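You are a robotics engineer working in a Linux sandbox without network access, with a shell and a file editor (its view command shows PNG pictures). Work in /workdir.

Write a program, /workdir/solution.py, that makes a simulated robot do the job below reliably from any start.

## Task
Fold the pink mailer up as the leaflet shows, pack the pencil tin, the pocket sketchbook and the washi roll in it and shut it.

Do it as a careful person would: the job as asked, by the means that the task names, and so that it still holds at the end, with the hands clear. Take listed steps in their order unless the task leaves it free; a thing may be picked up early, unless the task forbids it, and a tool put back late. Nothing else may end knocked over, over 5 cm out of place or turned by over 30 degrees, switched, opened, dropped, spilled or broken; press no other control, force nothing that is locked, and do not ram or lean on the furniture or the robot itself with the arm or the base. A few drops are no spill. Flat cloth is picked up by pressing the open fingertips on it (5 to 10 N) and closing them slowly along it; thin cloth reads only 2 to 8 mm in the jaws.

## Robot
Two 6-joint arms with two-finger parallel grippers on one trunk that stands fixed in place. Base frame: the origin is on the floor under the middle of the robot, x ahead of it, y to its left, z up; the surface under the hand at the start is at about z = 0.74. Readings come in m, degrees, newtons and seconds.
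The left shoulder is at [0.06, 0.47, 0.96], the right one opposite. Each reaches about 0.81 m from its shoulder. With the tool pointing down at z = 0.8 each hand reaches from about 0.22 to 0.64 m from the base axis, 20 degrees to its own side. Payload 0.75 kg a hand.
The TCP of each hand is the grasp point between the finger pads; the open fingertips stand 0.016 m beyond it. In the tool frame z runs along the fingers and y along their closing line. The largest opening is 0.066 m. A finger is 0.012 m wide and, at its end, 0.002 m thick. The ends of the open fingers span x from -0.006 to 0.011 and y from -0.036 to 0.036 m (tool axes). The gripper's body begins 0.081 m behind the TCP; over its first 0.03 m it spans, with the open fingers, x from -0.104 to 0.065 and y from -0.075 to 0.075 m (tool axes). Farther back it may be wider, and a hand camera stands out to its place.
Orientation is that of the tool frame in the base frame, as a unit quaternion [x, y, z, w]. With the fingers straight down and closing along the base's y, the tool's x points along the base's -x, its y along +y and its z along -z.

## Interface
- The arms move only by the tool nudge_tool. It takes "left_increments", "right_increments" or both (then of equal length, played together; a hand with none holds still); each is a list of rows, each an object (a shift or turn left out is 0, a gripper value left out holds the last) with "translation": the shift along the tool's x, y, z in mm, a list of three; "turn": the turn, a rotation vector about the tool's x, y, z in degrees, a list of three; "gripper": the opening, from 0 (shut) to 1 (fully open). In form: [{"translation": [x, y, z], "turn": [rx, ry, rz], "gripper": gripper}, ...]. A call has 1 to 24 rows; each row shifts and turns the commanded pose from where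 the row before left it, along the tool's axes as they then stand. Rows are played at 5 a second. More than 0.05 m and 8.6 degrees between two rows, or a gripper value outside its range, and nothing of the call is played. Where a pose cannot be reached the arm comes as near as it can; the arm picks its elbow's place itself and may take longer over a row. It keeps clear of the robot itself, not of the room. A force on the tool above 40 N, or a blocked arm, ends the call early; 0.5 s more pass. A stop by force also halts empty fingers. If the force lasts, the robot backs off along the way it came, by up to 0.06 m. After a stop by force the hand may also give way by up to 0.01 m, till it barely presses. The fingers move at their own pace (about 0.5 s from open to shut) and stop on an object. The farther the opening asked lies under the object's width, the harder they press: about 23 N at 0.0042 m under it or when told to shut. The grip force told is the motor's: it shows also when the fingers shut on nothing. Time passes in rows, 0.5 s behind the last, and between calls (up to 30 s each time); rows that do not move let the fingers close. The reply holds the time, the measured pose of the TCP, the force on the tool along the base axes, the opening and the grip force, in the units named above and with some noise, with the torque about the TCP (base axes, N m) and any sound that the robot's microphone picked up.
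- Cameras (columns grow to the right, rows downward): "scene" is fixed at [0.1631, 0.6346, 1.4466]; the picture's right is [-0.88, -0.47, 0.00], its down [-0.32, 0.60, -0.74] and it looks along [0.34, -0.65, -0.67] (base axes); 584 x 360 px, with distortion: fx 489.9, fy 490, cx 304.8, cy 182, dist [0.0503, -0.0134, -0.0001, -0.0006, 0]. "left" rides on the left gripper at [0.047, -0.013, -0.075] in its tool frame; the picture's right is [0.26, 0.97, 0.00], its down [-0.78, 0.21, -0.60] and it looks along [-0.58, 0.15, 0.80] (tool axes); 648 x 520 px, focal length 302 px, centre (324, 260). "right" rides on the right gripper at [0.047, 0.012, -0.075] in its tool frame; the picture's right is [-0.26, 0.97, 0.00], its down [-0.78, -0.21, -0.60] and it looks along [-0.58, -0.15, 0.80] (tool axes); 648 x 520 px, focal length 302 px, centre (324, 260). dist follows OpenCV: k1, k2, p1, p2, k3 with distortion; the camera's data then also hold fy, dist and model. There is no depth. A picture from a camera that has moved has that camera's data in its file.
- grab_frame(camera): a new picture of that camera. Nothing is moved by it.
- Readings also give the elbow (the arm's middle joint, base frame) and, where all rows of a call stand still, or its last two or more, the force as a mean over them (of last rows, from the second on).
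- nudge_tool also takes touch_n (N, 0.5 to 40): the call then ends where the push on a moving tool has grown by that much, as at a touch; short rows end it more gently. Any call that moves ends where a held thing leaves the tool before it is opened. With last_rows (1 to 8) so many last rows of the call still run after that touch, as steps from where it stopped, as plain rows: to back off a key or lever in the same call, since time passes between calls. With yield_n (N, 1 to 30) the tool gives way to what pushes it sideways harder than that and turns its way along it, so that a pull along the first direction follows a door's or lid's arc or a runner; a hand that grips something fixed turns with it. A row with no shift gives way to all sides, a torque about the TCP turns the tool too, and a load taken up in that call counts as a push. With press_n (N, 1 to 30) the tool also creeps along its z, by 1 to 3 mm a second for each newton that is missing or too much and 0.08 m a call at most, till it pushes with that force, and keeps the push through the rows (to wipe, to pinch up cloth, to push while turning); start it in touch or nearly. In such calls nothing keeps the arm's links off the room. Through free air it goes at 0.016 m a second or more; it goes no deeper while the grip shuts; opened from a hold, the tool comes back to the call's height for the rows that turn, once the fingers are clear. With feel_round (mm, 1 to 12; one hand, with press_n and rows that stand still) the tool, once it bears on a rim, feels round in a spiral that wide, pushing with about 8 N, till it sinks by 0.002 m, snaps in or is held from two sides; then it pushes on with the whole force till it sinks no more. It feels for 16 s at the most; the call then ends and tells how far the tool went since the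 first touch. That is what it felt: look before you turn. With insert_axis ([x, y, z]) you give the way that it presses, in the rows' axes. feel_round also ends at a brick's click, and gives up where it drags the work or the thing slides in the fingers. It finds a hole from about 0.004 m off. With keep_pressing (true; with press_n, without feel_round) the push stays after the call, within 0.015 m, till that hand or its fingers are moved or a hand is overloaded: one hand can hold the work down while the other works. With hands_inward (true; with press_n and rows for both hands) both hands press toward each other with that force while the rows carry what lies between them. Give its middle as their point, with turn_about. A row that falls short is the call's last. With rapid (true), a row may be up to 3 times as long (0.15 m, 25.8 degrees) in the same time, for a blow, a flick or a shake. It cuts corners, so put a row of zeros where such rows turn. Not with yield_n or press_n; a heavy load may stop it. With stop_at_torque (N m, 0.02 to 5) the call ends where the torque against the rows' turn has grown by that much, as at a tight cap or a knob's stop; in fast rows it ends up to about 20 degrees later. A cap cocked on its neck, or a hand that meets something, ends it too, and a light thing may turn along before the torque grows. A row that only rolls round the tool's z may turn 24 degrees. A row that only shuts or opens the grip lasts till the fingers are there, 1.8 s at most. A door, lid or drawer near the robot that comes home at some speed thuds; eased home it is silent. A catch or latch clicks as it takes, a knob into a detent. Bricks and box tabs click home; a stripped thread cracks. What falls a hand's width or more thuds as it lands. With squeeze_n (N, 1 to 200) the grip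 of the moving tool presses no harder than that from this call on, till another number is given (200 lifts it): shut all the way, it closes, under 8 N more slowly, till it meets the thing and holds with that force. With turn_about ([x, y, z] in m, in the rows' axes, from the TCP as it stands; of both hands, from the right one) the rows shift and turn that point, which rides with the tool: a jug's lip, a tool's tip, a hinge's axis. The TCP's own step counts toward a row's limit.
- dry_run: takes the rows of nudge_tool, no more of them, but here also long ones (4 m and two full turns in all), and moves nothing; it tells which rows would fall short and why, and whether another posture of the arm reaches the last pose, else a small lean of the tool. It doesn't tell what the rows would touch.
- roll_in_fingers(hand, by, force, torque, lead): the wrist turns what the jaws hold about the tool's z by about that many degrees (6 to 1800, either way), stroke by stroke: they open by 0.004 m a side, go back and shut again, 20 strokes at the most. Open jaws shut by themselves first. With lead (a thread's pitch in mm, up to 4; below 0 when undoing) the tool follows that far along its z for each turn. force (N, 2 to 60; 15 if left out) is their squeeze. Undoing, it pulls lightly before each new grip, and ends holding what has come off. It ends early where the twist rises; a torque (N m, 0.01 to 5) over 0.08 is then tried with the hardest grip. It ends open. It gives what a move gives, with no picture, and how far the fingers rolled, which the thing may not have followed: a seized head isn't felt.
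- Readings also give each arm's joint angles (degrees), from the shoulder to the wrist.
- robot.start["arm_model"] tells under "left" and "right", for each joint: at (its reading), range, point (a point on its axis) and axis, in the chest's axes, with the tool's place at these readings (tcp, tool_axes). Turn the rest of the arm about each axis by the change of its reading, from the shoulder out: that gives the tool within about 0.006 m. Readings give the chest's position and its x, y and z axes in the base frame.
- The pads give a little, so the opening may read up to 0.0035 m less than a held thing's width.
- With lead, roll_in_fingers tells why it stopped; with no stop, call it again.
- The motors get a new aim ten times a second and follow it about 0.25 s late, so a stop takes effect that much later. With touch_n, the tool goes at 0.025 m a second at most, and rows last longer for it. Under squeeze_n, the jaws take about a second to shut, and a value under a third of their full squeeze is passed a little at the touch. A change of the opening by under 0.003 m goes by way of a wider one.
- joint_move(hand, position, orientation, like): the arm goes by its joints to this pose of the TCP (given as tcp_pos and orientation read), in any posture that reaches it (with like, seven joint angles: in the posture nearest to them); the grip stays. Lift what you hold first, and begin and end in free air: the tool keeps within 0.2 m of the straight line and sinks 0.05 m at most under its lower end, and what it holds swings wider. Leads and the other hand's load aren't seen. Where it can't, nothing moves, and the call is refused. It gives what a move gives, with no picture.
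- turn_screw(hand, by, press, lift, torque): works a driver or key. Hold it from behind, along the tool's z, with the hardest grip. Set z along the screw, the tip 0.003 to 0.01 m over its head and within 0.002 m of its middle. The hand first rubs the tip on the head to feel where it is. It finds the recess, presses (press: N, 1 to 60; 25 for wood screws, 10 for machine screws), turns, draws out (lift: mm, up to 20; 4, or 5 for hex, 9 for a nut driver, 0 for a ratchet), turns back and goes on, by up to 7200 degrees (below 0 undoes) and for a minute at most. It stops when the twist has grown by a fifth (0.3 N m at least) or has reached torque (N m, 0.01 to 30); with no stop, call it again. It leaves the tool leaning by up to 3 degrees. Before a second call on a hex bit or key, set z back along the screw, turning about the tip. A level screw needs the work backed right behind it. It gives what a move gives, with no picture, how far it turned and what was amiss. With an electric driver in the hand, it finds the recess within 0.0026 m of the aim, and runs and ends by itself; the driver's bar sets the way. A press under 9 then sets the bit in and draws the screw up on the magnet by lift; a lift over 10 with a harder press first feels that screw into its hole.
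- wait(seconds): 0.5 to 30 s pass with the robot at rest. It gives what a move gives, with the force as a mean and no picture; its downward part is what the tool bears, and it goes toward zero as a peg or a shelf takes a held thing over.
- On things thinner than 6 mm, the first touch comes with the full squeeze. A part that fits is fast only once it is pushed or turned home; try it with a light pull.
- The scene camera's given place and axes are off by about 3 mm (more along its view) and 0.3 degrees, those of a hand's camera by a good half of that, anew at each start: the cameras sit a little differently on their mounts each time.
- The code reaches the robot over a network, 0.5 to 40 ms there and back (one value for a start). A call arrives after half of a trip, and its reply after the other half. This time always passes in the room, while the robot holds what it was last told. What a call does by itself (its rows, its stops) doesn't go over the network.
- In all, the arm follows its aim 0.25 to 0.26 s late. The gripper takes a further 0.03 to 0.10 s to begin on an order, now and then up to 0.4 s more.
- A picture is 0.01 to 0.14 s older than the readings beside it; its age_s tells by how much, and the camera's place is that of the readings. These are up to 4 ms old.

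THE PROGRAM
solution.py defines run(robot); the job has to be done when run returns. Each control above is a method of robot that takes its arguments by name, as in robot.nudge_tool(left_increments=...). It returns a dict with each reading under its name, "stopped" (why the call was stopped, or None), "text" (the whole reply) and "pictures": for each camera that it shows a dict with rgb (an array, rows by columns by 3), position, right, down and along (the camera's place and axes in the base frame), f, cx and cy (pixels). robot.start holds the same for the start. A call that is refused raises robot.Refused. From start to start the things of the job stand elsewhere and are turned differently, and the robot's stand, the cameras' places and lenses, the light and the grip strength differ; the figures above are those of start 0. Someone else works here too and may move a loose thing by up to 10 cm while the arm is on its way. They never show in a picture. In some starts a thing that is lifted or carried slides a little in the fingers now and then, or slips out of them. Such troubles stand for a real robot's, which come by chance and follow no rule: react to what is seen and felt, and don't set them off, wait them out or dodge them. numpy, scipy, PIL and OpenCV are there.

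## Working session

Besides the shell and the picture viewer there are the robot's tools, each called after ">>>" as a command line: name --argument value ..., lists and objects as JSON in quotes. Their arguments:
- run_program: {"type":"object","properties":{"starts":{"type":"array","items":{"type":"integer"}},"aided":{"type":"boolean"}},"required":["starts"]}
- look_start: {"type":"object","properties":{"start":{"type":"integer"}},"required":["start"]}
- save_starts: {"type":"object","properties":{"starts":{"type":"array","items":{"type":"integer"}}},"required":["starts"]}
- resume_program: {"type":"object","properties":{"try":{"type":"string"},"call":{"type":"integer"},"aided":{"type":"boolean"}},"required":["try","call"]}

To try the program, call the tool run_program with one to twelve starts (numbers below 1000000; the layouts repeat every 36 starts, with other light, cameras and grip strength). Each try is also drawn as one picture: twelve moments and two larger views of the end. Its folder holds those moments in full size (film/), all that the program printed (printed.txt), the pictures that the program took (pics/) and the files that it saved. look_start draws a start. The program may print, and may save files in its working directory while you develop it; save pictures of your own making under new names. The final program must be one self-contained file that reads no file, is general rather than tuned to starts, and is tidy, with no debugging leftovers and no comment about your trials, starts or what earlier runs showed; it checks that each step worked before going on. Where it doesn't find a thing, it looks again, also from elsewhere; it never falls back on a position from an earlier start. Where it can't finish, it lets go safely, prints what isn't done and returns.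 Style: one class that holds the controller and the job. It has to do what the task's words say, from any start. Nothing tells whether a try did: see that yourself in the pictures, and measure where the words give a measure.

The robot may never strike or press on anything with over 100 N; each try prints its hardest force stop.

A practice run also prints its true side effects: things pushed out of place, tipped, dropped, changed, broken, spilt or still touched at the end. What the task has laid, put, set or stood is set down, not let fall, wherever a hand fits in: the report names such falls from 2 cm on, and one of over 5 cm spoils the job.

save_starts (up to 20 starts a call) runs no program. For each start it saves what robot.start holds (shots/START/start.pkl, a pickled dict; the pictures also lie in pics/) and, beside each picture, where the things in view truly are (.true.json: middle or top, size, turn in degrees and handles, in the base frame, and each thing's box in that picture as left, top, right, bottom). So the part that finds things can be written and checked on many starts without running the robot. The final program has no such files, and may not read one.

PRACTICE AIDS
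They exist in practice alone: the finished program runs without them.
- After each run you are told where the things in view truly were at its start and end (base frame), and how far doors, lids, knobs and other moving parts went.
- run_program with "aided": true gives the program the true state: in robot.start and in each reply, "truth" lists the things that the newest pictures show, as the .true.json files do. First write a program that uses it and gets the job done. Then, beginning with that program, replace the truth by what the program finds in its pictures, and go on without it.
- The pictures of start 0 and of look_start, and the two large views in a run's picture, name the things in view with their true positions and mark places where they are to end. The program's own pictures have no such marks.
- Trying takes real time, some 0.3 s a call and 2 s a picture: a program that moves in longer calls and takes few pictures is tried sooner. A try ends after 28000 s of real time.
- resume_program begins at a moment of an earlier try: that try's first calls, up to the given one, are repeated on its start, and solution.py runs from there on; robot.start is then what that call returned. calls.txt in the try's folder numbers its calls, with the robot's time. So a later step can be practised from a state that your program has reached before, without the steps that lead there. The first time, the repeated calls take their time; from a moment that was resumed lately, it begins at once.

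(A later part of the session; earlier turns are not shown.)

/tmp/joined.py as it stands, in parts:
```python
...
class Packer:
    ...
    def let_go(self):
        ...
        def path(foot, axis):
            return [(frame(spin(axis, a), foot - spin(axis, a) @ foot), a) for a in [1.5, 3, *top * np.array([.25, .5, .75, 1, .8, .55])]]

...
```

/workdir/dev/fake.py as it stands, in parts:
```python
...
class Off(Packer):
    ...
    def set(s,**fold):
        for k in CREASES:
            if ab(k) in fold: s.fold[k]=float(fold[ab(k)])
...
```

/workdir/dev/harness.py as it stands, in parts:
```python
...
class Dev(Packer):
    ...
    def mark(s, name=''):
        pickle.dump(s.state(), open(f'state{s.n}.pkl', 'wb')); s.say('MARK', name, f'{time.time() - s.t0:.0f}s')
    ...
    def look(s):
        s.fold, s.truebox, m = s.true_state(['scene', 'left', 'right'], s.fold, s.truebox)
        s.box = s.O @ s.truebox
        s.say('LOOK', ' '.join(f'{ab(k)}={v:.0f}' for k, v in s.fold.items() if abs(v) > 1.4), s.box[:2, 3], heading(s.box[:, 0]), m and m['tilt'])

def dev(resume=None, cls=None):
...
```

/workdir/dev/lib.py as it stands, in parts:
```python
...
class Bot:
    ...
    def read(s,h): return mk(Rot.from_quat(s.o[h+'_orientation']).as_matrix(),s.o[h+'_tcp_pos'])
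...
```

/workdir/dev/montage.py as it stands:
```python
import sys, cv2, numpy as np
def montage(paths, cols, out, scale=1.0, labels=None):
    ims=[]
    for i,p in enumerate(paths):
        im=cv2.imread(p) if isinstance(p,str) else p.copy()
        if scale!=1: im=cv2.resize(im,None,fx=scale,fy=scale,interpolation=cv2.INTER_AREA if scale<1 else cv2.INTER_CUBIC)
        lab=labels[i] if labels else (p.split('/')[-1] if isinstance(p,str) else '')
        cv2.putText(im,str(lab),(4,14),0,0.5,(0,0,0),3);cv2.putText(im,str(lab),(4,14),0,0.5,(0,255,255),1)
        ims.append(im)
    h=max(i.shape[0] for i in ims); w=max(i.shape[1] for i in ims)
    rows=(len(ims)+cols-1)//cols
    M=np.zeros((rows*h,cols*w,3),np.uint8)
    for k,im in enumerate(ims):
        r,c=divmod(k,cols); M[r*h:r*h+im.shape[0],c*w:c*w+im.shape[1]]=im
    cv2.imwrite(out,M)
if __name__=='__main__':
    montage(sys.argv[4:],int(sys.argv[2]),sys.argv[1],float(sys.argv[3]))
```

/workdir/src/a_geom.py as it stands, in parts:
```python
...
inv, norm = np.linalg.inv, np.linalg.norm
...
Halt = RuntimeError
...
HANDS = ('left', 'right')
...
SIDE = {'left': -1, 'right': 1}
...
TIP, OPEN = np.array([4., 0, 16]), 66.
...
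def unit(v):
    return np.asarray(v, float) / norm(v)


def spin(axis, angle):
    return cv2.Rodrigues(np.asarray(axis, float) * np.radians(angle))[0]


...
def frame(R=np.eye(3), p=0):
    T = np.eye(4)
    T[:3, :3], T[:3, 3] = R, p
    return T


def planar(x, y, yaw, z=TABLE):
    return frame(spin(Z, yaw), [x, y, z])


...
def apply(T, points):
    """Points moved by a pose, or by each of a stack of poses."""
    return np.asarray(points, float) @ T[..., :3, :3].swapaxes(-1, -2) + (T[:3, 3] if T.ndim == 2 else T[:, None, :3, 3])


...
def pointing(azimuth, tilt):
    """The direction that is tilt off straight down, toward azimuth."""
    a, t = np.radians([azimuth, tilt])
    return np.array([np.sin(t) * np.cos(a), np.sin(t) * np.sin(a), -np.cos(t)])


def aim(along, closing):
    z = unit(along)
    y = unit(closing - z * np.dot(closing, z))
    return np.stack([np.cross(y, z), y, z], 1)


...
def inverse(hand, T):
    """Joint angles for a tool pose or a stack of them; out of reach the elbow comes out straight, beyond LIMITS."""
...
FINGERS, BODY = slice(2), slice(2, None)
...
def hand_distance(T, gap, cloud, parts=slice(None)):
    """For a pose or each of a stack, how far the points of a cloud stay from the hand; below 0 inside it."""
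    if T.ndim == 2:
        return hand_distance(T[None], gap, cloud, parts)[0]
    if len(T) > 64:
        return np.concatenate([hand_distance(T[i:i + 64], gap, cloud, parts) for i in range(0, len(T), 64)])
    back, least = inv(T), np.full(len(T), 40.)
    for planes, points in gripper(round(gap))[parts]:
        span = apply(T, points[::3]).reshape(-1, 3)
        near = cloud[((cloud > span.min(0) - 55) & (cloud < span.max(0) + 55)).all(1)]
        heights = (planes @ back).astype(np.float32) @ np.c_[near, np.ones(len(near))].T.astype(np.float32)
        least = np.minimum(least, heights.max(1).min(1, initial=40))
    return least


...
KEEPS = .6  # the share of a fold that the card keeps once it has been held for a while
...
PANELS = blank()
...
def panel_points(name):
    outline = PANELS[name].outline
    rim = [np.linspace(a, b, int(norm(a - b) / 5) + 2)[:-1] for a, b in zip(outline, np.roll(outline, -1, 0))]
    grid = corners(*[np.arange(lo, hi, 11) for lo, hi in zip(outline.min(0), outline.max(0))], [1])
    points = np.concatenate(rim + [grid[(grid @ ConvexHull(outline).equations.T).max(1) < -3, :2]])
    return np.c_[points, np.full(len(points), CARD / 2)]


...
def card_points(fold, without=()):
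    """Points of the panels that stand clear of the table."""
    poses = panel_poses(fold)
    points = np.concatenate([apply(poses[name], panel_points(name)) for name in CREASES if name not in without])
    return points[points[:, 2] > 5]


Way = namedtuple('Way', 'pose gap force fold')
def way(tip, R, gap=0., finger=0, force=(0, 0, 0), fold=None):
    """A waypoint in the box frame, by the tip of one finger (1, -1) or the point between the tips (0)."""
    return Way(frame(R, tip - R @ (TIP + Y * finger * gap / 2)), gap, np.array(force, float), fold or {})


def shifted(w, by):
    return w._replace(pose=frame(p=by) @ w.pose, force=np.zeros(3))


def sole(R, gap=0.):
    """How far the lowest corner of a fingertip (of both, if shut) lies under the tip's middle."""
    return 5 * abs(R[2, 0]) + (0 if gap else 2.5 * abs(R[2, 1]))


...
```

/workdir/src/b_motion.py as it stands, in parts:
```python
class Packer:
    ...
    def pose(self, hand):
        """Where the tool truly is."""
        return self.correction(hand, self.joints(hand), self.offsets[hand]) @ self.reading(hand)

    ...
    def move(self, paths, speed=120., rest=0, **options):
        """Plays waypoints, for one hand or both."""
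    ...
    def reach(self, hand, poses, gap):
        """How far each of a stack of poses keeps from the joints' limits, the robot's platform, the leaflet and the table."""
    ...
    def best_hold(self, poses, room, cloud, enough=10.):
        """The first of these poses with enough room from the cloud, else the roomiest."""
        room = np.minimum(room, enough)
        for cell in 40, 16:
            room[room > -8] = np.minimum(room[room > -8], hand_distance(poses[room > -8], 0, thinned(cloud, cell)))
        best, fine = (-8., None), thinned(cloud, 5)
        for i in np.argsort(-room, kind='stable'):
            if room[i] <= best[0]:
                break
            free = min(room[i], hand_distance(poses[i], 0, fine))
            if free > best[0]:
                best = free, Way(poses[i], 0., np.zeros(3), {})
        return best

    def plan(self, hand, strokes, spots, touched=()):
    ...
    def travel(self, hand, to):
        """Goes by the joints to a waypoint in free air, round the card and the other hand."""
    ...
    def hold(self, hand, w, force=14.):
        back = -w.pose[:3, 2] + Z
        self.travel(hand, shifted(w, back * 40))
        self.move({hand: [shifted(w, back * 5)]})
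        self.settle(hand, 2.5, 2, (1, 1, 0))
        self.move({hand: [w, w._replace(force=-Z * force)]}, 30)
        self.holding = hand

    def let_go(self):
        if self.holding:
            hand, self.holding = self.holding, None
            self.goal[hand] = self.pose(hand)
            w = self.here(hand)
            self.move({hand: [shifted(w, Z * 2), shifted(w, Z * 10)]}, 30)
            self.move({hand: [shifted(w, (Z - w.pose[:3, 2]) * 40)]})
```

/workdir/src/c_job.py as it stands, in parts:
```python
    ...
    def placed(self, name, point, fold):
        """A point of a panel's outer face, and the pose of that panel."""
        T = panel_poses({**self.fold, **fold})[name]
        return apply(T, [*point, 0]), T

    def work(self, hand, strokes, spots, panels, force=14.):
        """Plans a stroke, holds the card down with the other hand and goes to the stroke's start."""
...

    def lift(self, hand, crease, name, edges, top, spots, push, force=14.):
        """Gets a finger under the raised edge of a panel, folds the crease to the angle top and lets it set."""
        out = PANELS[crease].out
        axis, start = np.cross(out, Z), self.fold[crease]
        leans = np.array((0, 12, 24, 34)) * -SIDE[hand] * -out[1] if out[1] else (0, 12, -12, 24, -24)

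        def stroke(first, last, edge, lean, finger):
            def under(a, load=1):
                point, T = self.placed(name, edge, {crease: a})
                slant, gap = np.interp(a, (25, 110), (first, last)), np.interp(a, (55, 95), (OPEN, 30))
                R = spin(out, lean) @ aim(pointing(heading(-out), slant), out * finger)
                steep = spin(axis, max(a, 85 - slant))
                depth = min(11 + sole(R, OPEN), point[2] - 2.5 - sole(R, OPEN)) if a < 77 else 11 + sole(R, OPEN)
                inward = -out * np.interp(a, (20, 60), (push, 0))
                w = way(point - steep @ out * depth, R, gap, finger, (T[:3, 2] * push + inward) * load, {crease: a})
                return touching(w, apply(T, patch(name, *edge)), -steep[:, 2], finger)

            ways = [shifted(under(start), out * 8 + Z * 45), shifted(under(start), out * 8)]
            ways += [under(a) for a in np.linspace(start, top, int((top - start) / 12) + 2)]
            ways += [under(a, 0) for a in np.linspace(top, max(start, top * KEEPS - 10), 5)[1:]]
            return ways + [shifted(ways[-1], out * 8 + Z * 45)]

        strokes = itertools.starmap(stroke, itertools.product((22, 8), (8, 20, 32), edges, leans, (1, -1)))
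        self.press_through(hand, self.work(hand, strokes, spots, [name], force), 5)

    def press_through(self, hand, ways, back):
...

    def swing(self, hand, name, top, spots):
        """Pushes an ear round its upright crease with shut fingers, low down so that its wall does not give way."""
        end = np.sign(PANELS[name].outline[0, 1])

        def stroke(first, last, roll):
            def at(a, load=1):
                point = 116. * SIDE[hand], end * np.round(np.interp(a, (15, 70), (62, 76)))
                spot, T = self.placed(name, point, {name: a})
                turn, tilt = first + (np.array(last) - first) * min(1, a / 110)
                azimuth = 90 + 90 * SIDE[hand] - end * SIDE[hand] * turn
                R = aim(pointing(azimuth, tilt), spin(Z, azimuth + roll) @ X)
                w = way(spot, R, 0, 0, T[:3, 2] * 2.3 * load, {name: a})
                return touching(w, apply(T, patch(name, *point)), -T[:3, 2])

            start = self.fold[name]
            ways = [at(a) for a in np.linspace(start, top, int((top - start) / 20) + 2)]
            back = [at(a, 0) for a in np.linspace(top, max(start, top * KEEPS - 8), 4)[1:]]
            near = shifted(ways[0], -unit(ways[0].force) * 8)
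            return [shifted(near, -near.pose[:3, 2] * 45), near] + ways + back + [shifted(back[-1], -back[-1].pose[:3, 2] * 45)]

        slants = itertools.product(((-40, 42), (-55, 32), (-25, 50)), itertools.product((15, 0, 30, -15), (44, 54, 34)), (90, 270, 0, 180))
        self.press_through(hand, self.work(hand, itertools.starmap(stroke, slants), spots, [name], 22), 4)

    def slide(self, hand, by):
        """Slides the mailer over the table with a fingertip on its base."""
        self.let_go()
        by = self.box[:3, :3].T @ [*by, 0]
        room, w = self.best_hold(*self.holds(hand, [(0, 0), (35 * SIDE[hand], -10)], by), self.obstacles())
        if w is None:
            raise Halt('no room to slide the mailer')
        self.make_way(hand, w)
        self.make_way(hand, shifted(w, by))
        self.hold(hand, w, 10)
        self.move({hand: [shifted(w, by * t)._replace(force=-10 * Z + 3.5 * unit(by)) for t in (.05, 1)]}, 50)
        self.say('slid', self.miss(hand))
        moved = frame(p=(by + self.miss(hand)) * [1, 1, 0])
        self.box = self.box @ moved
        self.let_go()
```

View /workdir/view/a.png

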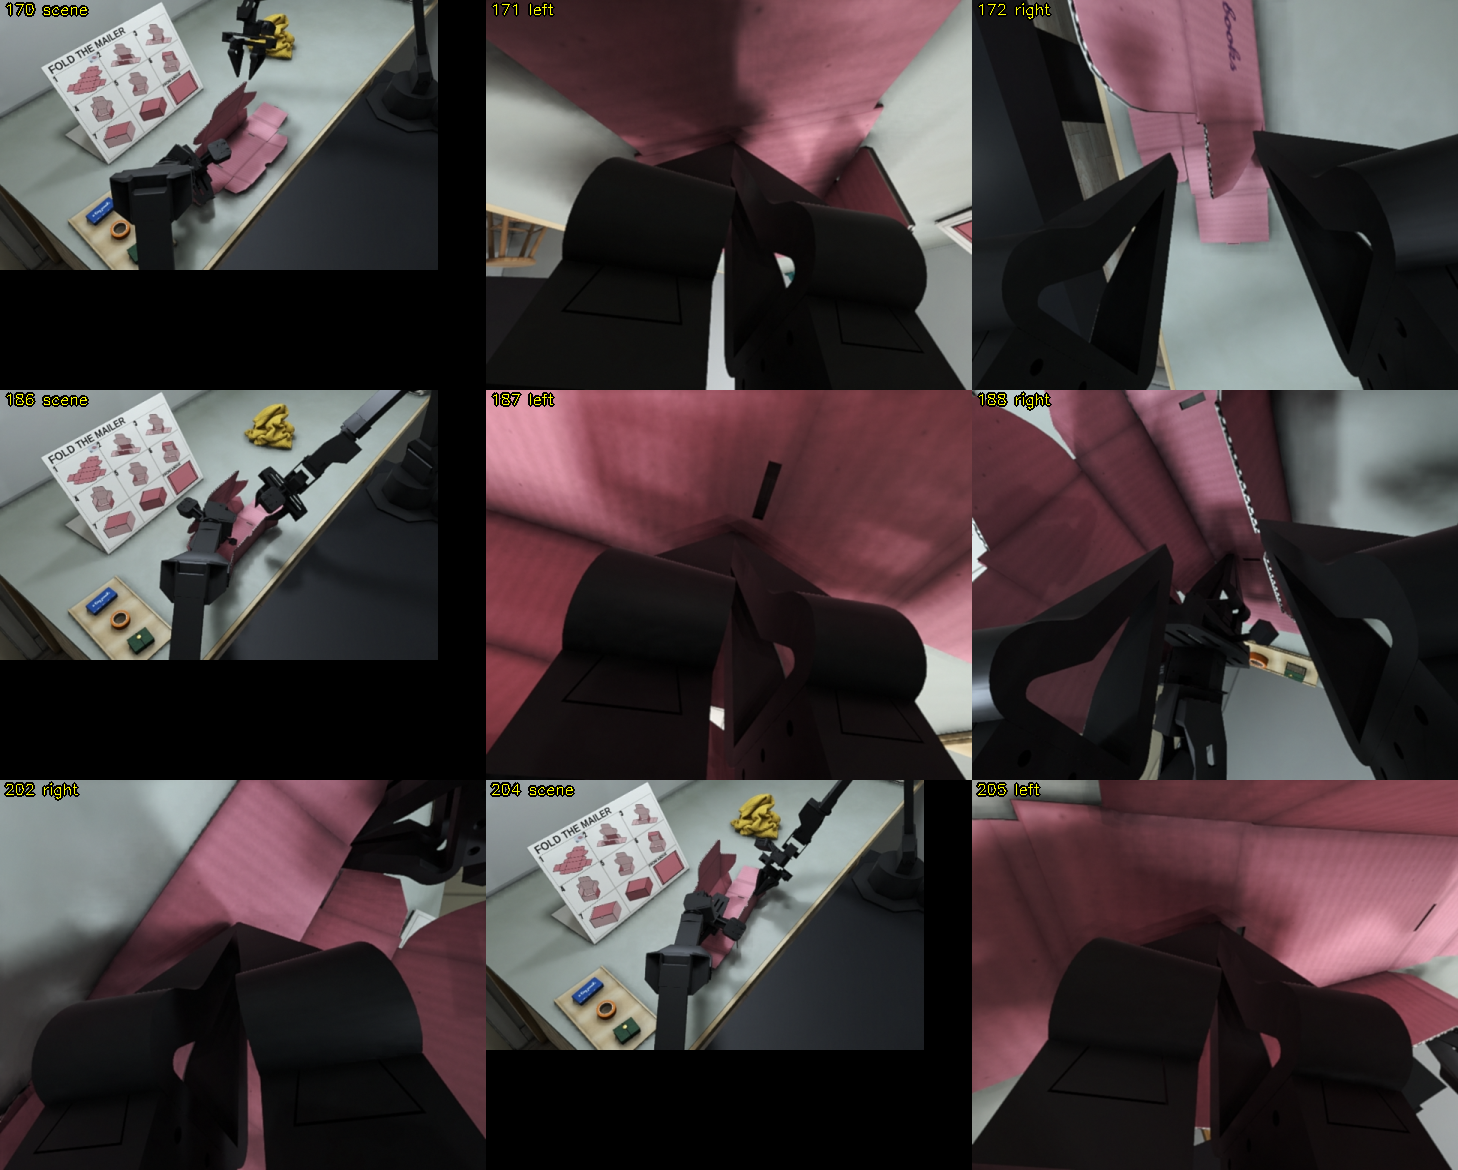

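```bash
cd /workdir; python - <<'E'
s=open('src/b_motion.py').read()
s=s.replace("""            free = min(room[i], hand_distance(poses[i], 0, fine))
            if free > best[0]:
                best = free, Way(poses[i], 0., np.zeros(3), {})
        return best
""","""            w = Way(poses[i], 0., np.zeros(3), {})
            approach = np.array([drawn_back(w, far).pose for far in (15, 30, 45, 60, 75)])
            free = min(room[i], hand_distance(w.pose, 0, fine), hand_distance(approach, 0, card_points(self.fold)).min())
            best = max(best, (free, w), key=lambda pair: pair[0])
        return best

    def route(self, hand, name, contacts, spot):
        \"\"\"The roomiest smooth run of poses in which shut fingertips stand on a panel, one for each (point, fold).\"\"\"
        core = np.array([*spot, 0]) - np.outer(np.arange(0, 260, 12), pointing(90 - 90 * SIDE[hand], 25))
        core = np.concatenate([core + way * np.minimum(core[:, 2:] * .45, 45) for way in np.r_[np.eye(3), -np.eye(3)]])
        others = np.r_[core, apply(inv(self.box), self.things)]
        runs, costs, last = np.zeros((1, 0, 4, 4)), np.zeros(1), None
        for i, (point, fold) in enumerate(contacts):
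            (where, T), fold = self.placed(name, point, fold), {**self.fold, **fold}
            poses = TURNS[TURNS[:, :3, 2] @ T[:3, 2] > .33]
            poses[:, :3, 3] = where - np.outer(np.abs(T[:3, 2] @ poses[:, :3, :3]) @ [5.5, 2.5, 0], T[:3, 2]) - poses[:, :3, :3] @ TIP
            room = self.reach(hand, poses, 0)
            if i < len(contacts) * .6:
                room = np.minimum(room, self.reach(hand, poses @ frame(p=-40 * Z), 0) + 3)
            for cloud, parts, margin in ((others, BODY, 0), (card_points(fold), BODY, 5), (card_points(fold, (name,)), FINGERS, -2),
                                         (apply(T, panel_points(name)), FINGERS, -8)):
                poses, room = poses[room > -6], room[room > -6]
                room = np.minimum(room, hand_distance(poses, 0, cloud, parts) - margin)
            if not len(poses):
                return []
            q = inverse(hand, self.box @ poses)
            steps = costs[None] + (0 if last is None else (((q[:, None] - last) / [10, 10, 10, 25, 15, 25]) ** 2).sum(2))
            steps = np.broadcast_to(steps, (len(q), len(costs)))
            runs = np.concatenate([runs[steps.argmin(1)], poses[:, None]], 1)
            costs, last = steps.min(1) + 8 * np.exp(-room / 4) - 2 * poses[:, :3, 2] @ T[:3, 2], q
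        return runs[costs.argmin()]
""")
s=s.replace("""        back = -w.pose[:3, 2] + Z
        self.travel(hand, shifted(w, back * 40))
        self.move({hand: [shifted(w, back * 5)]})
""","""        self.travel(hand, drawn_back(w, 75))
        self.move({hand: [drawn_back(w, 10)]})
""")
s=s.replace("self.move({hand: [shifted(w, (Z - w.pose[:3, 2]) * 40)]})","self.move({hand: [drawn_back(w, 75)]})")
open('src/b_motion.py','w').write(s)
s=open('src/a_geom.py').read()
s=s.replace("""def sole(R""","""def drawn_back(w, far):
    return shifted(w, unit(Z - w.pose[:3, 2]) * far)


TURNS = np.array([frame(aim(pointing(azimuth, tilt), spin(Z, azimuth + roll) @ X))
                  for tilt, azimuth, roll in itertools.product(range(10, 65, 9), range(0, 360, 12), range(0, 360, 30))])


def sole(R""")
s=s.replace("""    if len(T) > 64:
""","""    if not len(T):
        return np.zeros(0)
    if len(T) > 64:
""")
open('src/a_geom.py','w').write(s)
s=open('src/c_job.py').read()
i,j=s.index("    def swing("),s.index("    def slide(")
s=s[:i]+'''    def push(self, hand, crease, name, point, top, spots, load, force=20.):
        """Folds a crease that is already raised to the angle top, with shut fingertips on the outer face of a panel."""
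        start = self.fold[crease]
        angles = np.linspace(start, top, int((top - start) / 18) + 2)
        contacts = [(point(a), {crease: a}) for a in angles]
        ways = [Way(T, 0., self.placed(name, *contact)[1][:3, 2] * load, contact[1])
                for T, contact in zip(self.route(hand, name, contacts, spots[0]), contacts)]
        if not ways:
            raise Halt(f'the {name} is out of reach')
        near = shifted(ways[0], -unit(ways[0].force) * 8)
        back = [shifted(w, 0) for w in ways[max(0, np.searchsorted(angles, top * KEEPS - 4) - 1):-1][::-1]]
        stroke = [shifted(near, -near.pose[:3, 2] * 40), near, *ways, *back, shifted(back[-1], -back[-1].pose[:3, 2] * 40)]
        self.press_through(hand, self.work(hand, [stroke], spots, [name], force), len(back) + 1)

    def swing(self, hand, end, top):
        """Pushes an ear round its upright crease, low down so that its wall does not give way."""
        name, s = f'{hand} {end} ear', SIDE[hand]
        y = np.sign(PANELS[name].outline[0, 1])
        self.push(hand, name, name, lambda a: (116 * s, y * np.interp(a, (15, 70), (64, 78))), top, [(-10 * s, 0), (-25 * s, 0), (-45 * s, 0)], 2.3, 22)

'''+s[j:]
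open('src/c_job.py','w').write(s)
E
cd dev; cat > t21.py <<'E'
from fake import *
for box in ((395,-90),):
    s=Off(planar(*box,-90),RIW=15,LIW=15,RLW=17,BW=48,FW=15)
    for pt in ((55,140),(60,125)):
        s.push('right','back wall','lid',lambda a:pt,146,[(-138,-10),(-138,5)],2.5)
    s.set(BW=83)
    s.lift('right','front wall','front wall',[(24,-114.3),(44,-114.3),(62,-114.3)],146,[(-25,25),(-45,25),(-65,25)],3,22); s.set(FW=83)
    for end,side in itertools.product(('front','back'),HANDS[::-1]):
        try: s.swing(side,end,120)
        except Halt as e: print(e)
        s.fold[f'{side} {end} ear']=70.
E
time python t21.py | cut -c1-190
```

```text
Traceback (most recent call last):
  File "/workdir/dev/t21.py", line 5, in <module>
    s.push('right','back wall','lid',lambda a:pt,146,[(-138,-10),(-138,5)],2.5)
    ~~~~~~^^^^^^^^^^^^^^^^^^^^^^^^^^^^^^^^^^^^^^^^^^^^^^^^^^^^^^^^^^^^^^^^^^^^^
  File "/tmp/joined.py", line 690, in push
    raise Halt(f'the {name} is out of reach')
RuntimeError: the lid is out of reach

real	0m1.428s
user	0m0.894s
sys	0m0.121s
```

```bash
cd /workdir/dev; cat > t21.py <<'E'
from fake import *
s=Off(planar(345,-110,-90),RIW=15,LIW=15,RLW=17)
s.lift('right','back wall','right lid wing',[(86,202.7),(100,197.6)],135,[(-138,-10),(-138,5),(-60,0)],1.5)
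for box in ((395,-90),(380,-150)):
    s=Off(planar(*box,-90),RIW=15,LIW=15,RLW=17,BW=74)
    s.start('front wall',[(40,-114.3),(-40,-114.3)],40); s.set(FW=15)
    for pt in ((55,135),(62,125),(70,104)):
      try: s.push('right','back wall','lid' if pt[1]>115 else 'back wall',lambda a:pt,146,[(-138,-10),(-138,5)],2.5)
      except Halt as e: print(e)
    s.set(BW=83)
    s.lift('right','front wall','front wall',[(24,-114.3),(44,-114.3),(62,-114.3)],146,[(-25,25),(-45,25),(-65,25)],3,22); s.set(FW=83)
    for end,side in itertools.product(('front','back'),HANDS[::-1]):
        try: s.swing(side,end,120)
        except Halt as e: print(e)
        s.fold[f'{side} {end} ear']=70.
E
time python t21.py | cut -c1-190
```

```text
plan right 5.0 hold [-138.  -10.    6.] [ 53.    0.  -84.8] (2.2s)
    11:reach1 6:reach1 8:reach1 11:reach1 12:FL 12:FL 11:FL 10:FL 10:FL 10:FL 10:FL 10:FL 10:FL 10:FL 10:FL 10:FL 10:FL 10:FL 10:FL 13:FTF [-52. -37. -77.] [-54. -25. -80.] [-0.8  0.   0.6]
nip right 8.8 [-64.2   3.8 -76.5] (0.3s)
plan right 3.1 hold [-138.  -10.    5.] [ 40.7   0.  -91.4] (0.8s)
    3:reach4 6:reach1 4:FRLW 9:FRLW 11:FRLW 13:FRLW 13:FRLW 13:FRLW 13:FRLW 13:FRLW 11:FRLW 9:FRLW 4:FRLW 4:reach4 [-73. -53. -44.] [-73. -53. -44.] [ 0.6 -0.3 -0.7]
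travel right 2 1 16 (0.1s)
plan right 3.8 hold [-138.   -10.     5.2] [ 39.3  10.5 -91.4] (0.8s)
    4:reach4 6:reach1 4:FRLW 7:FRLW 8:FRLW 8:FRLW 8:FRLW 6:FRLW 8:FRLW 8:FRLW 8:FRLW 7:FRLW 4:FRLW 5:reach4 [-73. -53. -44.] [-73. -53. -44.] [ 0.6 -0.3 -0.7]
plan right 4.1 hold [-138.   -10.     5.2] [ 39.3  10.5 -91.4] (1.0s)
    4:reach1 5:reach1 4:FRLW 5:FRBE 7:FL 7:FL 7:FL 8:FL 7:FL 7:FL 7:FL 5:FRBE 4:FRLW 6:reach1 [-73. -53. -44.] [-73. -53. -44.] [ 0.4  0.3 -0.9]
plan right -0.8 hold [-65.   25.    4.9] [ 74.3   0.  -66.9] (3.5s)
    23:reach4 13:reach4 21:reach4 23:reach4 25:reach4 26:reach4 27:reach4 27:reach4 28:reach4 28:reach4 28:reach4 26:BRLW 19:BL 15:BL 22:BL 28:reach4 28:reach4 27:reach4 34:reach4 [  0.  37.
plan right 5.0 hold [-10.    0.    4.5] [ 39.3  10.5 -91.4] (1.0s)
    11:reach3 7:reach3 9:reach3 12:reach3 14:reach3 16:reach3 15:reach4 16:reach4 15:reach4 9:FFW 15:reach4 16:reach4 15:reach4 16:reach3 16:reach4 [-58.  42. -69.] [-58.  42. -69.] [-0.1 -0
plan left 2.9 hold [10.  0.  5.] [-35.2  20.3 -91.4] (1.5s)
    3:reach4 18:reach4 18:reach4 17:reach4 17:reach4 14:reach4 10:reach4 8:reach4 10:reach4 8:FFW 10:reach4 8:reach4 10:reach4 14:reach4 16:reach4 [ 19.  57. -80.] [ 23.  41. -88.] [-0.2 -0.
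plan right 4.0 hold [-10.    0.    5.2] [ 39.3  10.5 -91.4] (0.9s)
    16:reach1 15:reach1 16:reach1 14:BRLW 12:BRLW 12:BRIW 8:BRIW 9:FRLW 9:BRIW 4:BRLW 9:BRIW 9:FRLW 8:BRIW 12:BRIW 16:reach5 [-58. -42. -69.] [-75. -33. -57.] [ 0.3  0.7 -0.7]
plan left -2.1 hold [10.  0.  4.] [-40.7   0.  -91.4] (1.1s)
    1:reach1 -2:reach1 0:reach1 10:reach1 8:reach1 8:BLLW 7:BLIW 9:BLLW 8:BLIW 7:BLLW 8:BLIW 9:BLLW 7:BLIW 8:BLLW 15:reach1 [ 58. -42. -69.] [ 75. -33. -57.] [ 0.1  0.9 -0.5]
nip right 10.0 [-64.2   3.8 -76.5] (0.3s)
plan right 2.8 hold [-138.  -10.    5.] [ 40.7   0.  -91.4] (1.7s)
    3:reach4 8:reach4 4:FRLW 9:FRLW 11:FRLW 12:FRLW 11:reach4 12:FRLW 11:reach4 12:FRLW 11:FRLW 9:FRLW 4:FRLW 4:reach4 [-73. -53. -44.] [-73. -53. -44.] [ 0.6 -0.3 -0.7]
travel right 2 1 17 (0.4s)
plan right 3.3 hold [-138.   -10.     5.2] [ 39.3  10.5 -91.4] (1.0s)
    3:reach4 6:reach4 4:FRLW 5:FRLW 8:FBW 8:FBW 7:FBW 7:FBW 7:FBW 8:FBW 8:FBW 5:FRLW 4:FRLW 4:reach4 [-73. -53. -44.] [-73. -53. -44.] [-0.4 -0.3  0.9]
plan right -0.6 hold [-138.   -10.     5.3] [ 40.7   0.  -91.4] (1.0s)
    -1:reach4 6:reach4 4:FRBE 6:FRBE 7:FL 7:reach5 7:reach4 7:reach5 7:reach4 7:reach5 7:FL 6:FRBE 4:FRBE 1:reach4 [-55. -61. -57.] [-55. -61. -57.] [ 0.1  0.6 -0.8]
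plan right -0.8 hold [-65.   25.    4.9] [ 74.3   0.  -66.9] (3.1s)
    26:reach4 19:reach4 19:reach4 21:reach4 22:reach4 23:reach4 23:reach4 23:reach4 23:reach4 22:reach4 21:reach4 20:reach4 19:BL 15:BL 20:reach4 21:reach4 22:reach4 23:reach4 30:reach4 [  0
plan right 5.0 hold [-25.    0.    5.1] [ 51.2  13.7 -84.8] (1.1s)
    6:reach2 13:reach3 14:reach3 16:reach2 22:reach2 22:BRIW 18:BRIW 19:BRIW 19:FFW 9:FFW 19:FFW 19:BRIW 18:BRIW 22:BRIW 19:reach2 [-58.  42. -69.] [-58.  42. -69.] [-0.1 -0.9 -0.5]
plan left 5.0 hold [10.  0.  4.] [-26.6   7.1 -96.1] (0.9s)
    9:reach1 20:reach1 18:FFW 20:FFW 21:reach4 16:reach4 14:reach4 16:reach4 10:BLLW 12:BLLW 10:BLLW 16:reach4 14:reach4 16:reach4 17:reach4 [ 15.  45. -88.] [ 31.  35. -88.] [-0.3 -0.8 -0.5
plan right 3.1 hold [-10.    0.    5.9] [ 51.2  13.7 -84.8] (0.8s)
    21:reach1 16:reach1 16:BRLW 13:BRLW 12:BRLW 8:BRLW 10:BRIW 8:BRIW 6:BRLW 4:BRLW 6:BRLW 8:BRIW 10:BRIW 8:BRLW 22:FRLW [-58. -42. -69.] [-58. -42. -69.] [ 0.7  0.1 -0.7]
the left back ear is out of reach
real	0m26.211s
user	0m22.255s
sys	0m0.926s
```

```bash
cd /workdir; cat > solution.py <<'E'
import sys; sys.path.insert(0,'/workdir/dev')
from harness import *
@dev(('039_start29',113))
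def run(s):
    s.lift('right','back wall','right lid wing',[(86,202.7),(100,197.6)],135,[(-60,0),(-138,-10),(-138,5)],1.5,20); s.let_go(); s.look(); s.mark()
    s.slide('left',np.array([392,-80])-s.box[:2,3]); s.look()
    s.start('front wall',[(40,-114.3),(-40,-114.3)],42); s.look(); s.mark()
    s.push('right','back wall','lid',lambda a:(62,128),146,[(-138,-10),(-138,5)],3); s.let_go(); s.look(); s.mark()
    s.lift('right','front wall','front wall',[(24,-114.3),(44,-114.3),(62,-114.3)],148,[(-25,25),(-45,25),(-65,25)],3,22); s.let_go(); s.look(); s.mark()
    assert s.fold['front wall']>70
    for end,side in itertools.product(('front','back'),HANDS[::-1]):
        s.swing(side,end,120); s.let_go(); s.look(); s.mark()
E
```

```text
(no output)
```

>>> resume_program --try "039_start29" --call 113 --aided true

```text
start 29: the program ran to its end; ended at 234 s after 43 calls; force stops 0; side effects: none; picture: runs/042_start29/film.png
truly, at the start (base frame, m): pink mailer middle [0.366, -0.065, 0.741], turned -102.0 degrees; pencil tin middle [0.52, 0.273, 0.754], turned -90.0 degrees; pink mailer inside top [0.37, -0.066, 0.743], turned -102.0 degrees; pocket sketchbook middle [0.367, 0.285, 0.754], turned -11.0 degrees; washi roll middle [0.445, 0.279, 0.754], turned -95.0 degrees; pink mailer front wall middle [0.286, -0.048, 0.741], turned to 0.0 degrees (shut 90.0, open 0.0); pink mailer back wall middle [0.448, -0.083, 0.741], turned to -0.0 degrees (shut 90.0, open 0.0); pink mailer right outer wall middle [0.342, -0.178, 0.741], turned to -0.0 degrees (shut 90.0, open 0.0); pink mailer right front ear middle [0.265, -0.148, 0.741], turned to -0.0 degrees (shut 90.0, open 0.0); order board middle [0.445, 0.279, 0.745], turned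 -95.0 degrees; pink mailer left front ear middle [0.308, 0.052, 0.741], turned to -0.0 degrees (shut 90.0, open 0.0); pink mailer left outer wall middle [0.39, 0.047, 0.741], turned to -0.0 degrees (shut 90.0, open 0.0); pink mailer right back ear middle [0.425, -0.182, 0.741], turned to 0.0 degrees (shut 90.0, open 0.0); pink mailer right wall top middle [0.335, -0.212, 0.741], turned to -0.0 degrees (shut 90.0, open 0.0); pink mailer left back ear middle [0.468, 0.018, 0.741], turned to 0.0 degrees (shut 90.0, open 0.0); pink mailer left wall top middle [0.398, 0.081, 0.741], turned to -0.0 degrees (shut 90.0, open 0.0)
truly, at the end (base frame, m): pink mailer middle [0.372, -0.095, 0.742], turned -89.0 degrees; pink mailer inside top [0.376, -0.095, 0.743], turned -89.0 degrees; pocket sketchbook middle [0.367, 0.285, 0.754], turned -11.0 degrees; washi roll middle [0.445, 0.279, 0.754], turned -95.0 degrees; pink mailer front wall middle [0.29, -0.096, 0.75], turned to 15.5 degrees (shut 90.0, open 0.0); pink mailer right front ear middle [0.293, -0.198, 0.75], turned to 0.2 degrees (shut 90.0, open 0.0); pink mailer right outer wall middle [0.373, -0.21, 0.742], turned to 0.3 degrees (shut 90.0, open 0.0); pink mailer left front ear middle [0.29, 0.007, 0.75], turned to 1.2 degrees (shut 90.0, open 0.0); pink mailer right wall top middle [0.374, -0.245, 0.742], turned to -0.4 degrees (shut 90.0, open 0.0); pink mailer back wall middle [0.455, -0.094, 0.742], turned to -0.0 degrees (shut 90.0, open 0.0); pink mailer right inner wall middle [0.374, -0.278, 0.749], turned to 14.0 degrees (shut 90.0, open 0.0); pink mailer left outer wall middle [0.37, 0.02, 0.742], turned to 0.1 degrees (shut 90.0, open 0.0); pink mailer left wall top middle [0.37, 0.055, 0.742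], turned to 0.6 degrees (shut 90.0, open 0.0); pink mailer left back ear middle [0.452, 0.009, 0.742], turned to 1.1 degrees (shut 90.0, open 0.0); pink mailer left inner wall middle [0.37, 0.088, 0.748], turned to 11.0 degrees (shut 90.0, open 0.0); pink mailer lid middle [0.536, -0.093, 0.742], turned to -0.0 degrees (shut 90.0, open 0.0)
truly, parts that move: pink mailer front wall turns from 90 (shut) to 0 (open) degrees: 0 at the start, 0 to 23.1 on the way, 15.5 at the end; pink mailer back wall turns from 90 (shut) to 0 (open) degrees: -0 at the start, -0.1 to -0 on the way, -0 at the end; pink mailer right outer wall turns from 90 (shut) to 0 (open) degrees: -0 at the start, -0.2 to 0.3 on the way, 0.3 at the end; pink mailer right front ear turns from 90 (shut) to 0 (open) degrees: -0 at the start, -0 to 0.2 on the way, 0.2 at the end; pink mailer left front ear turns from 90 (shut) to 0 (open) degrees: -0 at the start, -0 to 1.3 on the way, 1.2 at the end; pink mailer left outer wall turns from 90 (shut) to 0 (open) degrees: -0 at the start, -0.2 to 0.4 on the way, 0.1 at the end; pink mailer right back ear turns from 90 (shut) to 0 (open) degrees: 0 at the start, 0 to 1.3 on the way, 0.3 at the end; pink mailer right wall top turns from 90 (shut) to 0 (open) degrees: -0 at the start, -0.7 to -0 on the way, -0.4 at the end
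```

```bash
cd /workdir; ./o | grep -v -e travel -e force
```

```text
113 plan right 5.0 hold [-138. -10. 6.] [ 53. 0. -84.8]
120 tool [-20.6 -13.9 -96.9]
125 pressed [-2.6 -1.4 2.1] [-0.9 0.9 -1.2] LWT=2 | 1 -6 -2.7 t0
131 LOOK LIW=10 RLW=16 RIW=14 [333.9 -99.4] -88.3 0
131 MARK 45s
135 slid [ 3.6 -10.2 -1. ]
140 LOOK LIW=11 RLW=16 RIW=14 [373.1 -89.7] -89.0 0
140 nip right 10.0 [ 0. 3.8 -99.9]
149 closed 61.1 [ 0.4 -0.4 -0.2]
151 carried 60.3 [-0. 0. 0.2] FW=23 | -0 -1 0.0 t0
156 LOOK FW=16 LIW=11 RLW=16 RIW=14 [373.1 -89.5] -89.1 0
156 MARK 84s
156 Traceback (most recent call last):
 File "/workdir/dev/harness.py", line 77, in run
 try: f(d)
 File "solution.py", line 8, in run
 s.push('right','back wall','lid',lambda a:(62,128),146,[(-138,-10),(-138,5)],3); s.let_go(); s.look(); s.mark()
 File "/tmp/joined.py", line 690, in push
 raise Halt(f'the {name} is out of reach')
RuntimeError: the lid is out of reach

156 MARK end 84s
```

```bash
cd /workdir; python - <<'E'
s=open('src/c_job.py').read()
s=s.replace("""        def stroke(first, last, edge, lean, finger):
            def under(a, load=1):
                point, T = self.placed(name, edge, {crease: a})
""","""        def stroke(first, last, caught, lean, finger):
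            def under(a, load=1):
                edge = np.round(caught + np.array(drift) * np.interp(a, (25, 75), (0, 1)), 1)
                point, T = self.placed(name, edge, {crease: a})
""")
s=s.replace("def lift(self, hand, crease, name, edges, top, spots, push, force=14.):","def lift(self, hand, crease, name, edges, top, spots, push, force=14., drift=(0, 0)):")
open('src/c_job.py','w').write(s)
s=open('solution.py').read()
s=s.replace("[(86,202.7),(100,197.6)],135,[(-60,0),(-138,-10),(-138,5)],1.5,20)","[(103,196.5)],135,[(-60,0),(-138,-10),(-138,5)],1.5,20,(-15,5.4))")
s=s.replace("    s.slide('left',np.array([392","    assert s.fold['back wall']>60\n    s.slide('left',np.array([402")
open('solution.py','w').write(s)
E
```

```text
(no output)
```

>>> resume_program --try "039_start29" --call 113 --aided true

```text
start 29: the program ran to its end; ended at 197 s after 18 calls; force stops 0; side effects: none; picture: runs/043_start29/film.png
truly, at the start (base frame, m): pink mailer middle [0.366, -0.065, 0.741], turned -102.0 degrees; pencil tin middle [0.52, 0.273, 0.754], turned -90.0 degrees; pink mailer inside top [0.37, -0.066, 0.743], turned -102.0 degrees; pocket sketchbook middle [0.367, 0.285, 0.754], turned -11.0 degrees; washi roll middle [0.445, 0.279, 0.754], turned -95.0 degrees; pink mailer front wall middle [0.286, -0.048, 0.741], turned to 0.0 degrees (shut 90.0, open 0.0); pink mailer back wall middle [0.448, -0.083, 0.741], turned to -0.0 degrees (shut 90.0, open 0.0); pink mailer right outer wall middle [0.342, -0.178, 0.741], turned to -0.0 degrees (shut 90.0, open 0.0); pink mailer right front ear middle [0.265, -0.148, 0.741], turned to -0.0 degrees (shut 90.0, open 0.0); order board middle [0.445, 0.279, 0.745], turned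 -95.0 degrees; pink mailer left front ear middle [0.308, 0.052, 0.741], turned to -0.0 degrees (shut 90.0, open 0.0); pink mailer left outer wall middle [0.39, 0.047, 0.741], turned to -0.0 degrees (shut 90.0, open 0.0); pink mailer right back ear middle [0.425, -0.182, 0.741], turned to 0.0 degrees (shut 90.0, open 0.0); pink mailer right wall top middle [0.335, -0.212, 0.741], turned to -0.0 degrees (shut 90.0, open 0.0); pink mailer left back ear middle [0.468, 0.018, 0.741], turned to 0.0 degrees (shut 90.0, open 0.0); pink mailer left wall top middle [0.398, 0.081, 0.741], turned to -0.0 degrees (shut 90.0, open 0.0)
truly, at the end (base frame, m): pink mailer middle [0.307, -0.107, 0.742], turned -97.0 degrees; pencil tin middle [0.52, 0.273, 0.754], turned -90.0 degrees; pink mailer inside top [0.311, -0.108, 0.743], turned -97.0 degrees; pink mailer left inner wall middle [0.331, 0.075, 0.748], turned to 10.3 degrees (shut 90.0, open 0.0); pink mailer left wall top middle [0.327, 0.042, 0.742], turned to 0.9 degrees (shut 90.0, open 0.0); pink mailer left outer wall middle [0.322, 0.007, 0.742], turned to -0.1 degrees (shut 90.0, open 0.0); pink mailer left front ear middle [0.24, 0.005, 0.744], turned to 1.3 degrees (shut 90.0, open 0.0); pink mailer left back ear middle [0.402, -0.016, 0.744], turned to 1.2 degrees (shut 90.0, open 0.0); pink mailer right lid wing middle [0.458, -0.219, 0.76], turned to 32.3 degrees (shut 90.0, open 0.0); pink mailer right back ear middle [0.375, -0.219, 0.743], turned to 0.2 degrees (shut 90.0, open 0.0); pink mailer front wall middle [0.225, -0.096, 0.743], turned to 0.3 degrees (shut 90.0, open 0.0); pink mailer lid middle [0.47, -0.128, 0.748], turned to -1.0 degrees (shut 90.0, open 0.0); pink mailer back wall middle [0.39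, -0.118, 0.744], turned to 4.2 degrees (shut 90.0, open 0.0); pink mailer left lid wing middle [0.483, -0.034, 0.748], turned to 0.1 degrees (shut 90.0, open 0.0); pink mailer tuck flap middle [0.547, -0.139, 0.751], turned to 0.2 degrees (shut 90.0, open 0.0); pink mailer right outer wall middle [0.292, -0.221, 0.742], turned to 0.1 degrees (shut 90.0, open 0.0)
truly, parts that move: pink mailer front wall turns from 90 (shut) to 0 (open) degrees: 0 at the start, 0 to 0.5 on the way, 0.3 at the end; pink mailer back wall turns from 90 (shut) to 0 (open) degrees: -0 at the start, -0.1 to 4.2 on the way, 4.2 at the end; pink mailer right outer wall turns from 90 (shut) to 0 (open) degrees: -0 at the start, -0 to 0.1 on the way, 0.1 at the end; pink mailer right front ear turns from 90 (shut) to 0 (open) degrees: -0 at the start, -0 to 0.2 on the way, 0.2 at the end; pink mailer left front ear turns from 90 (shut) to 0 (open) degrees: -0 at the start, -0 to 1.3 on the way, 1.3 at the end; pink mailer left outer wall turns from 90 (shut) to 0 (open) degrees: -0 at the start, -0.1 to 0.1 on the way, -0.1 at the end; pink mailer right back ear turns from 90 (shut) to 0 (open) degrees: 0 at the start, 0 to 0.3 on the way, 0.2 at the end; pink mailer right wall top turns from 90 (shut) to 0 (open) degrees: -0 at the start, -0.7 to -0 on the way, -0.7 at the end
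```

```bash
cd /workdir; ./o | grep -v -e travel -e force
```

```text
113 plan right 5.0 hold [-138. -10. 6.] [ 53. 0. -84.8]
120 tool [-20.6 -13.9 -96.9]
125 pressed [-2.4 -2.5 2.5] [-0.2 -1.9 -1.2] LWT=2 | 1 -31 -11.2 t0
131 LOOK BW=4 LIW=10 RLW=32 RIW=14 [ 308.5 -101.9] -97.2 1
131 MARK 54s
131 Traceback (most recent call last):
 File "/workdir/dev/harness.py", line 77, in run
 try: f(d)
 File "solution.py", line 6, in run
 assert s.fold['back wall']>60
AssertionError

131 MARK end 54s
```

```bash
cd /workdir; grep -v -e travel -e force runs/039_start29/out.txt | sed 's/  */ /g' | tail -22 | head -12; python - <<'E'
import sys,glob,cv2
sys.path.insert(0,'dev')
from montage import montage
fs=sorted(glob.glob('runs/043_start29/film/*.png'))[4:10]
ims=[cv2.resize(cv2.imread(f)[20:260,180:480],None,fx=1.6,fy=1.6) for f in fs]; print(cv2.imread(fs[0]).shape)
montage(ims,3,'view/a.png',1,[f[-10:] for f in fs])
E
```

```text
106 closed 62.2 [1.8 0.8 1.1]
108 carried 51.6 [ 6.2 0.7 -0.8] RLW=23 | 2 0 -0.3 t0
113 LOOK LIW=10 RLW=17 RIW=14 [339.6 -98.7] -85.8 0
113 MARK 141s
113 plan right -0.5
118 tool [-20.6 -13.9 -96.9]
122 pressed [-0.1 0.4 2.5] [-2.5 1.8 -0. ] BW=96 L=7 RLW=38 | -0 -4 -2.9 t0
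126 LOOK BW=50 LIW=10 RLW=18 RIW=14 [336. -98.6] -88.7 0
126 MARK 247s
128 plan right 8.8
134 tool [-39. -28.5 -87.6]
140 pressed [-0.2 1.7 1. ] [-1.8 -0. -1.9] L=15 LBE=-7 RLW=34 | 0 -0 -0.1 t0
(400, 640, 3)
```

View /workdir/view/a.png

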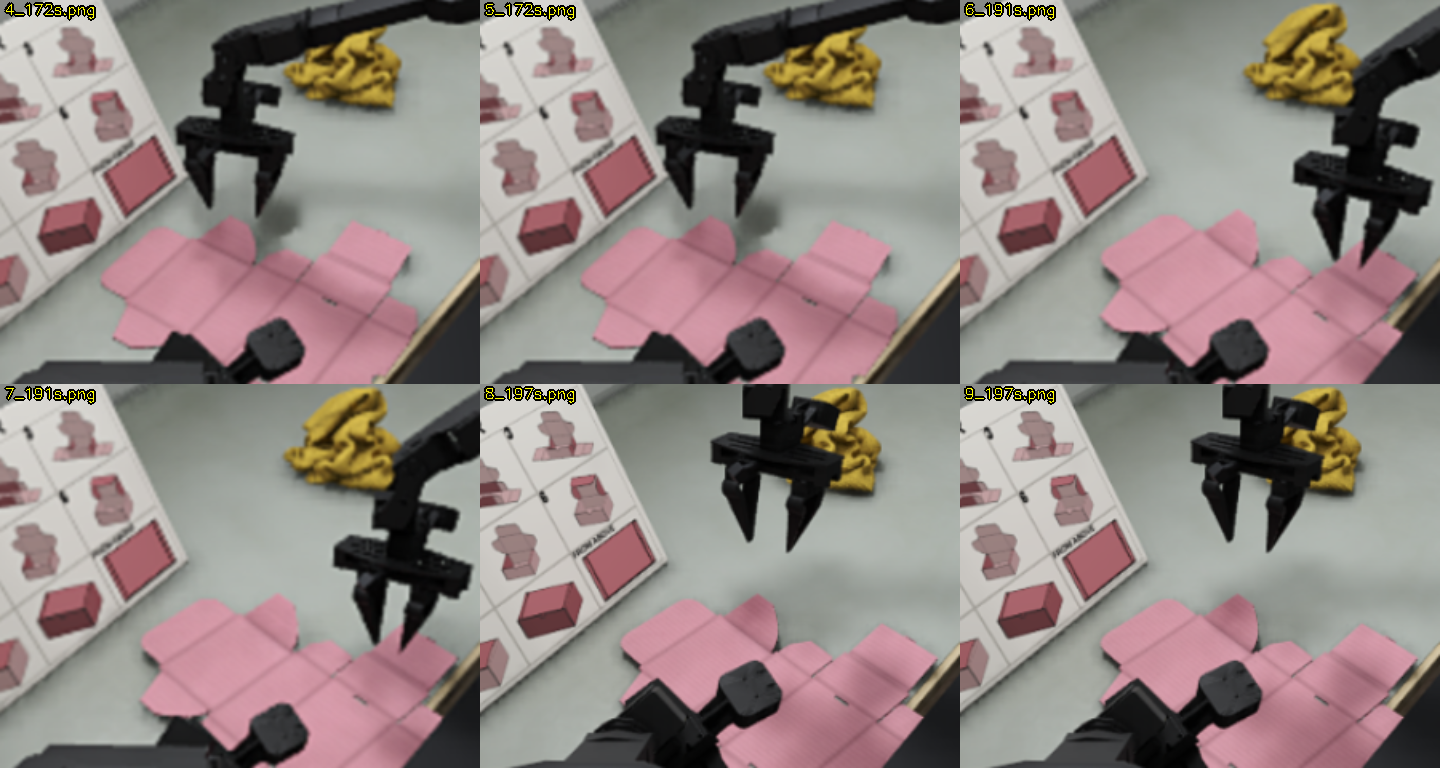

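```bash
cd /workdir; sed -i 's/np.interp(a, (25, 75), (0, 1)), 1)/np.interp(a, (45, 95), (0, 1)), 1)/' src/c_job.py; cd dev; cat > t21.py <<'E'
from fake import *
for top in (120,128,135):
  for spots in ([(-20,-20)],[(-45,-25)],[(-65,-30)]):
    s=Off(planar(340,-100,-88),RIW=15,LIW=15,RLW=17)
    s.explain=lambda *a:0; print(top,end=' ')
    try: s.lift('right','back wall','right lid wing',[(103,196.5)],top,spots,1.5,20,(-15,5.4))
    except Halt as e: print(e)
E
time python t21.py | grep -v travel| cut -c1-190
```

```text
120 no room for the hands
120 plan right -3.5 hold [-45.  -25.    5.9] [ 13.7  51.2 -84.8] (1.3s)
120 plan right -0.7 hold [-65.  -30.    6.1] [ 71.8  19.2 -66.9] (1.4s)
128 no room for the hands
128 plan right -3.1 hold [-45.  -25.    6.6] [ 41.3  49.2 -76.6] (1.3s)
128 plan right -1.4 hold [-65.  -30.    6.8] [ 64.4  37.2 -66.9] (1.8s)
135 no room for the hands
135 no room for the hands
135 plan right -6.3 hold [-65.  -30.    7.1] [ 64.4  37.2 -66.9] (1.6s)
real	0m16.702s
user	0m15.793s
sys	0m0.202s
```

```bash
cd /workdir; python - <<'E'
s=open('src/c_job.py').read()
s=s.replace("""        def stroke(first, last, caught, lean, finger):
            def under(a, load=1):
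                edge = np.round(caught + np.array(drift) * np.interp(a, (45, 95), (0, 1)), 1)
""","""        def stroke(first, last, edge, lean, finger):
            def under(a, load=1):
""")
s=s.replace(", drift=(0, 0)):","):")
open('src/c_job.py','w').write(s)
E
cat > solution.py <<'E'
import sys; sys.path.insert(0,'/workdir/dev')
from harness import *
@dev(('040_start29',153))
def run(s):
    s.lift('right','back wall','right lid wing',[(86,202.7)],150,[(-138,-10),(-138,5)],1.,20); s.let_go(); s.look(); s.mark()
    if s.fold['back wall']<81: s.push('right','back wall','lid',lambda a:(62,128),148,[(-138,-10),(-138,5)],3); s.let_go(); s.look(); s.mark()
    s.lift('right','front wall','front wall',[(24,-114.3),(44,-114.3),(62,-114.3)],148,[(-25,25),(-45,25),(-65,25)],3,22); s.let_go(); s.look(); s.mark()
    assert s.fold['front wall']>70
    for end,side in itertools.product(('front','back'),HANDS[::-1]):
        s.swing(side,end,120); s.let_go(); s.look(); s.mark()
E
```

```text
(no output)
```

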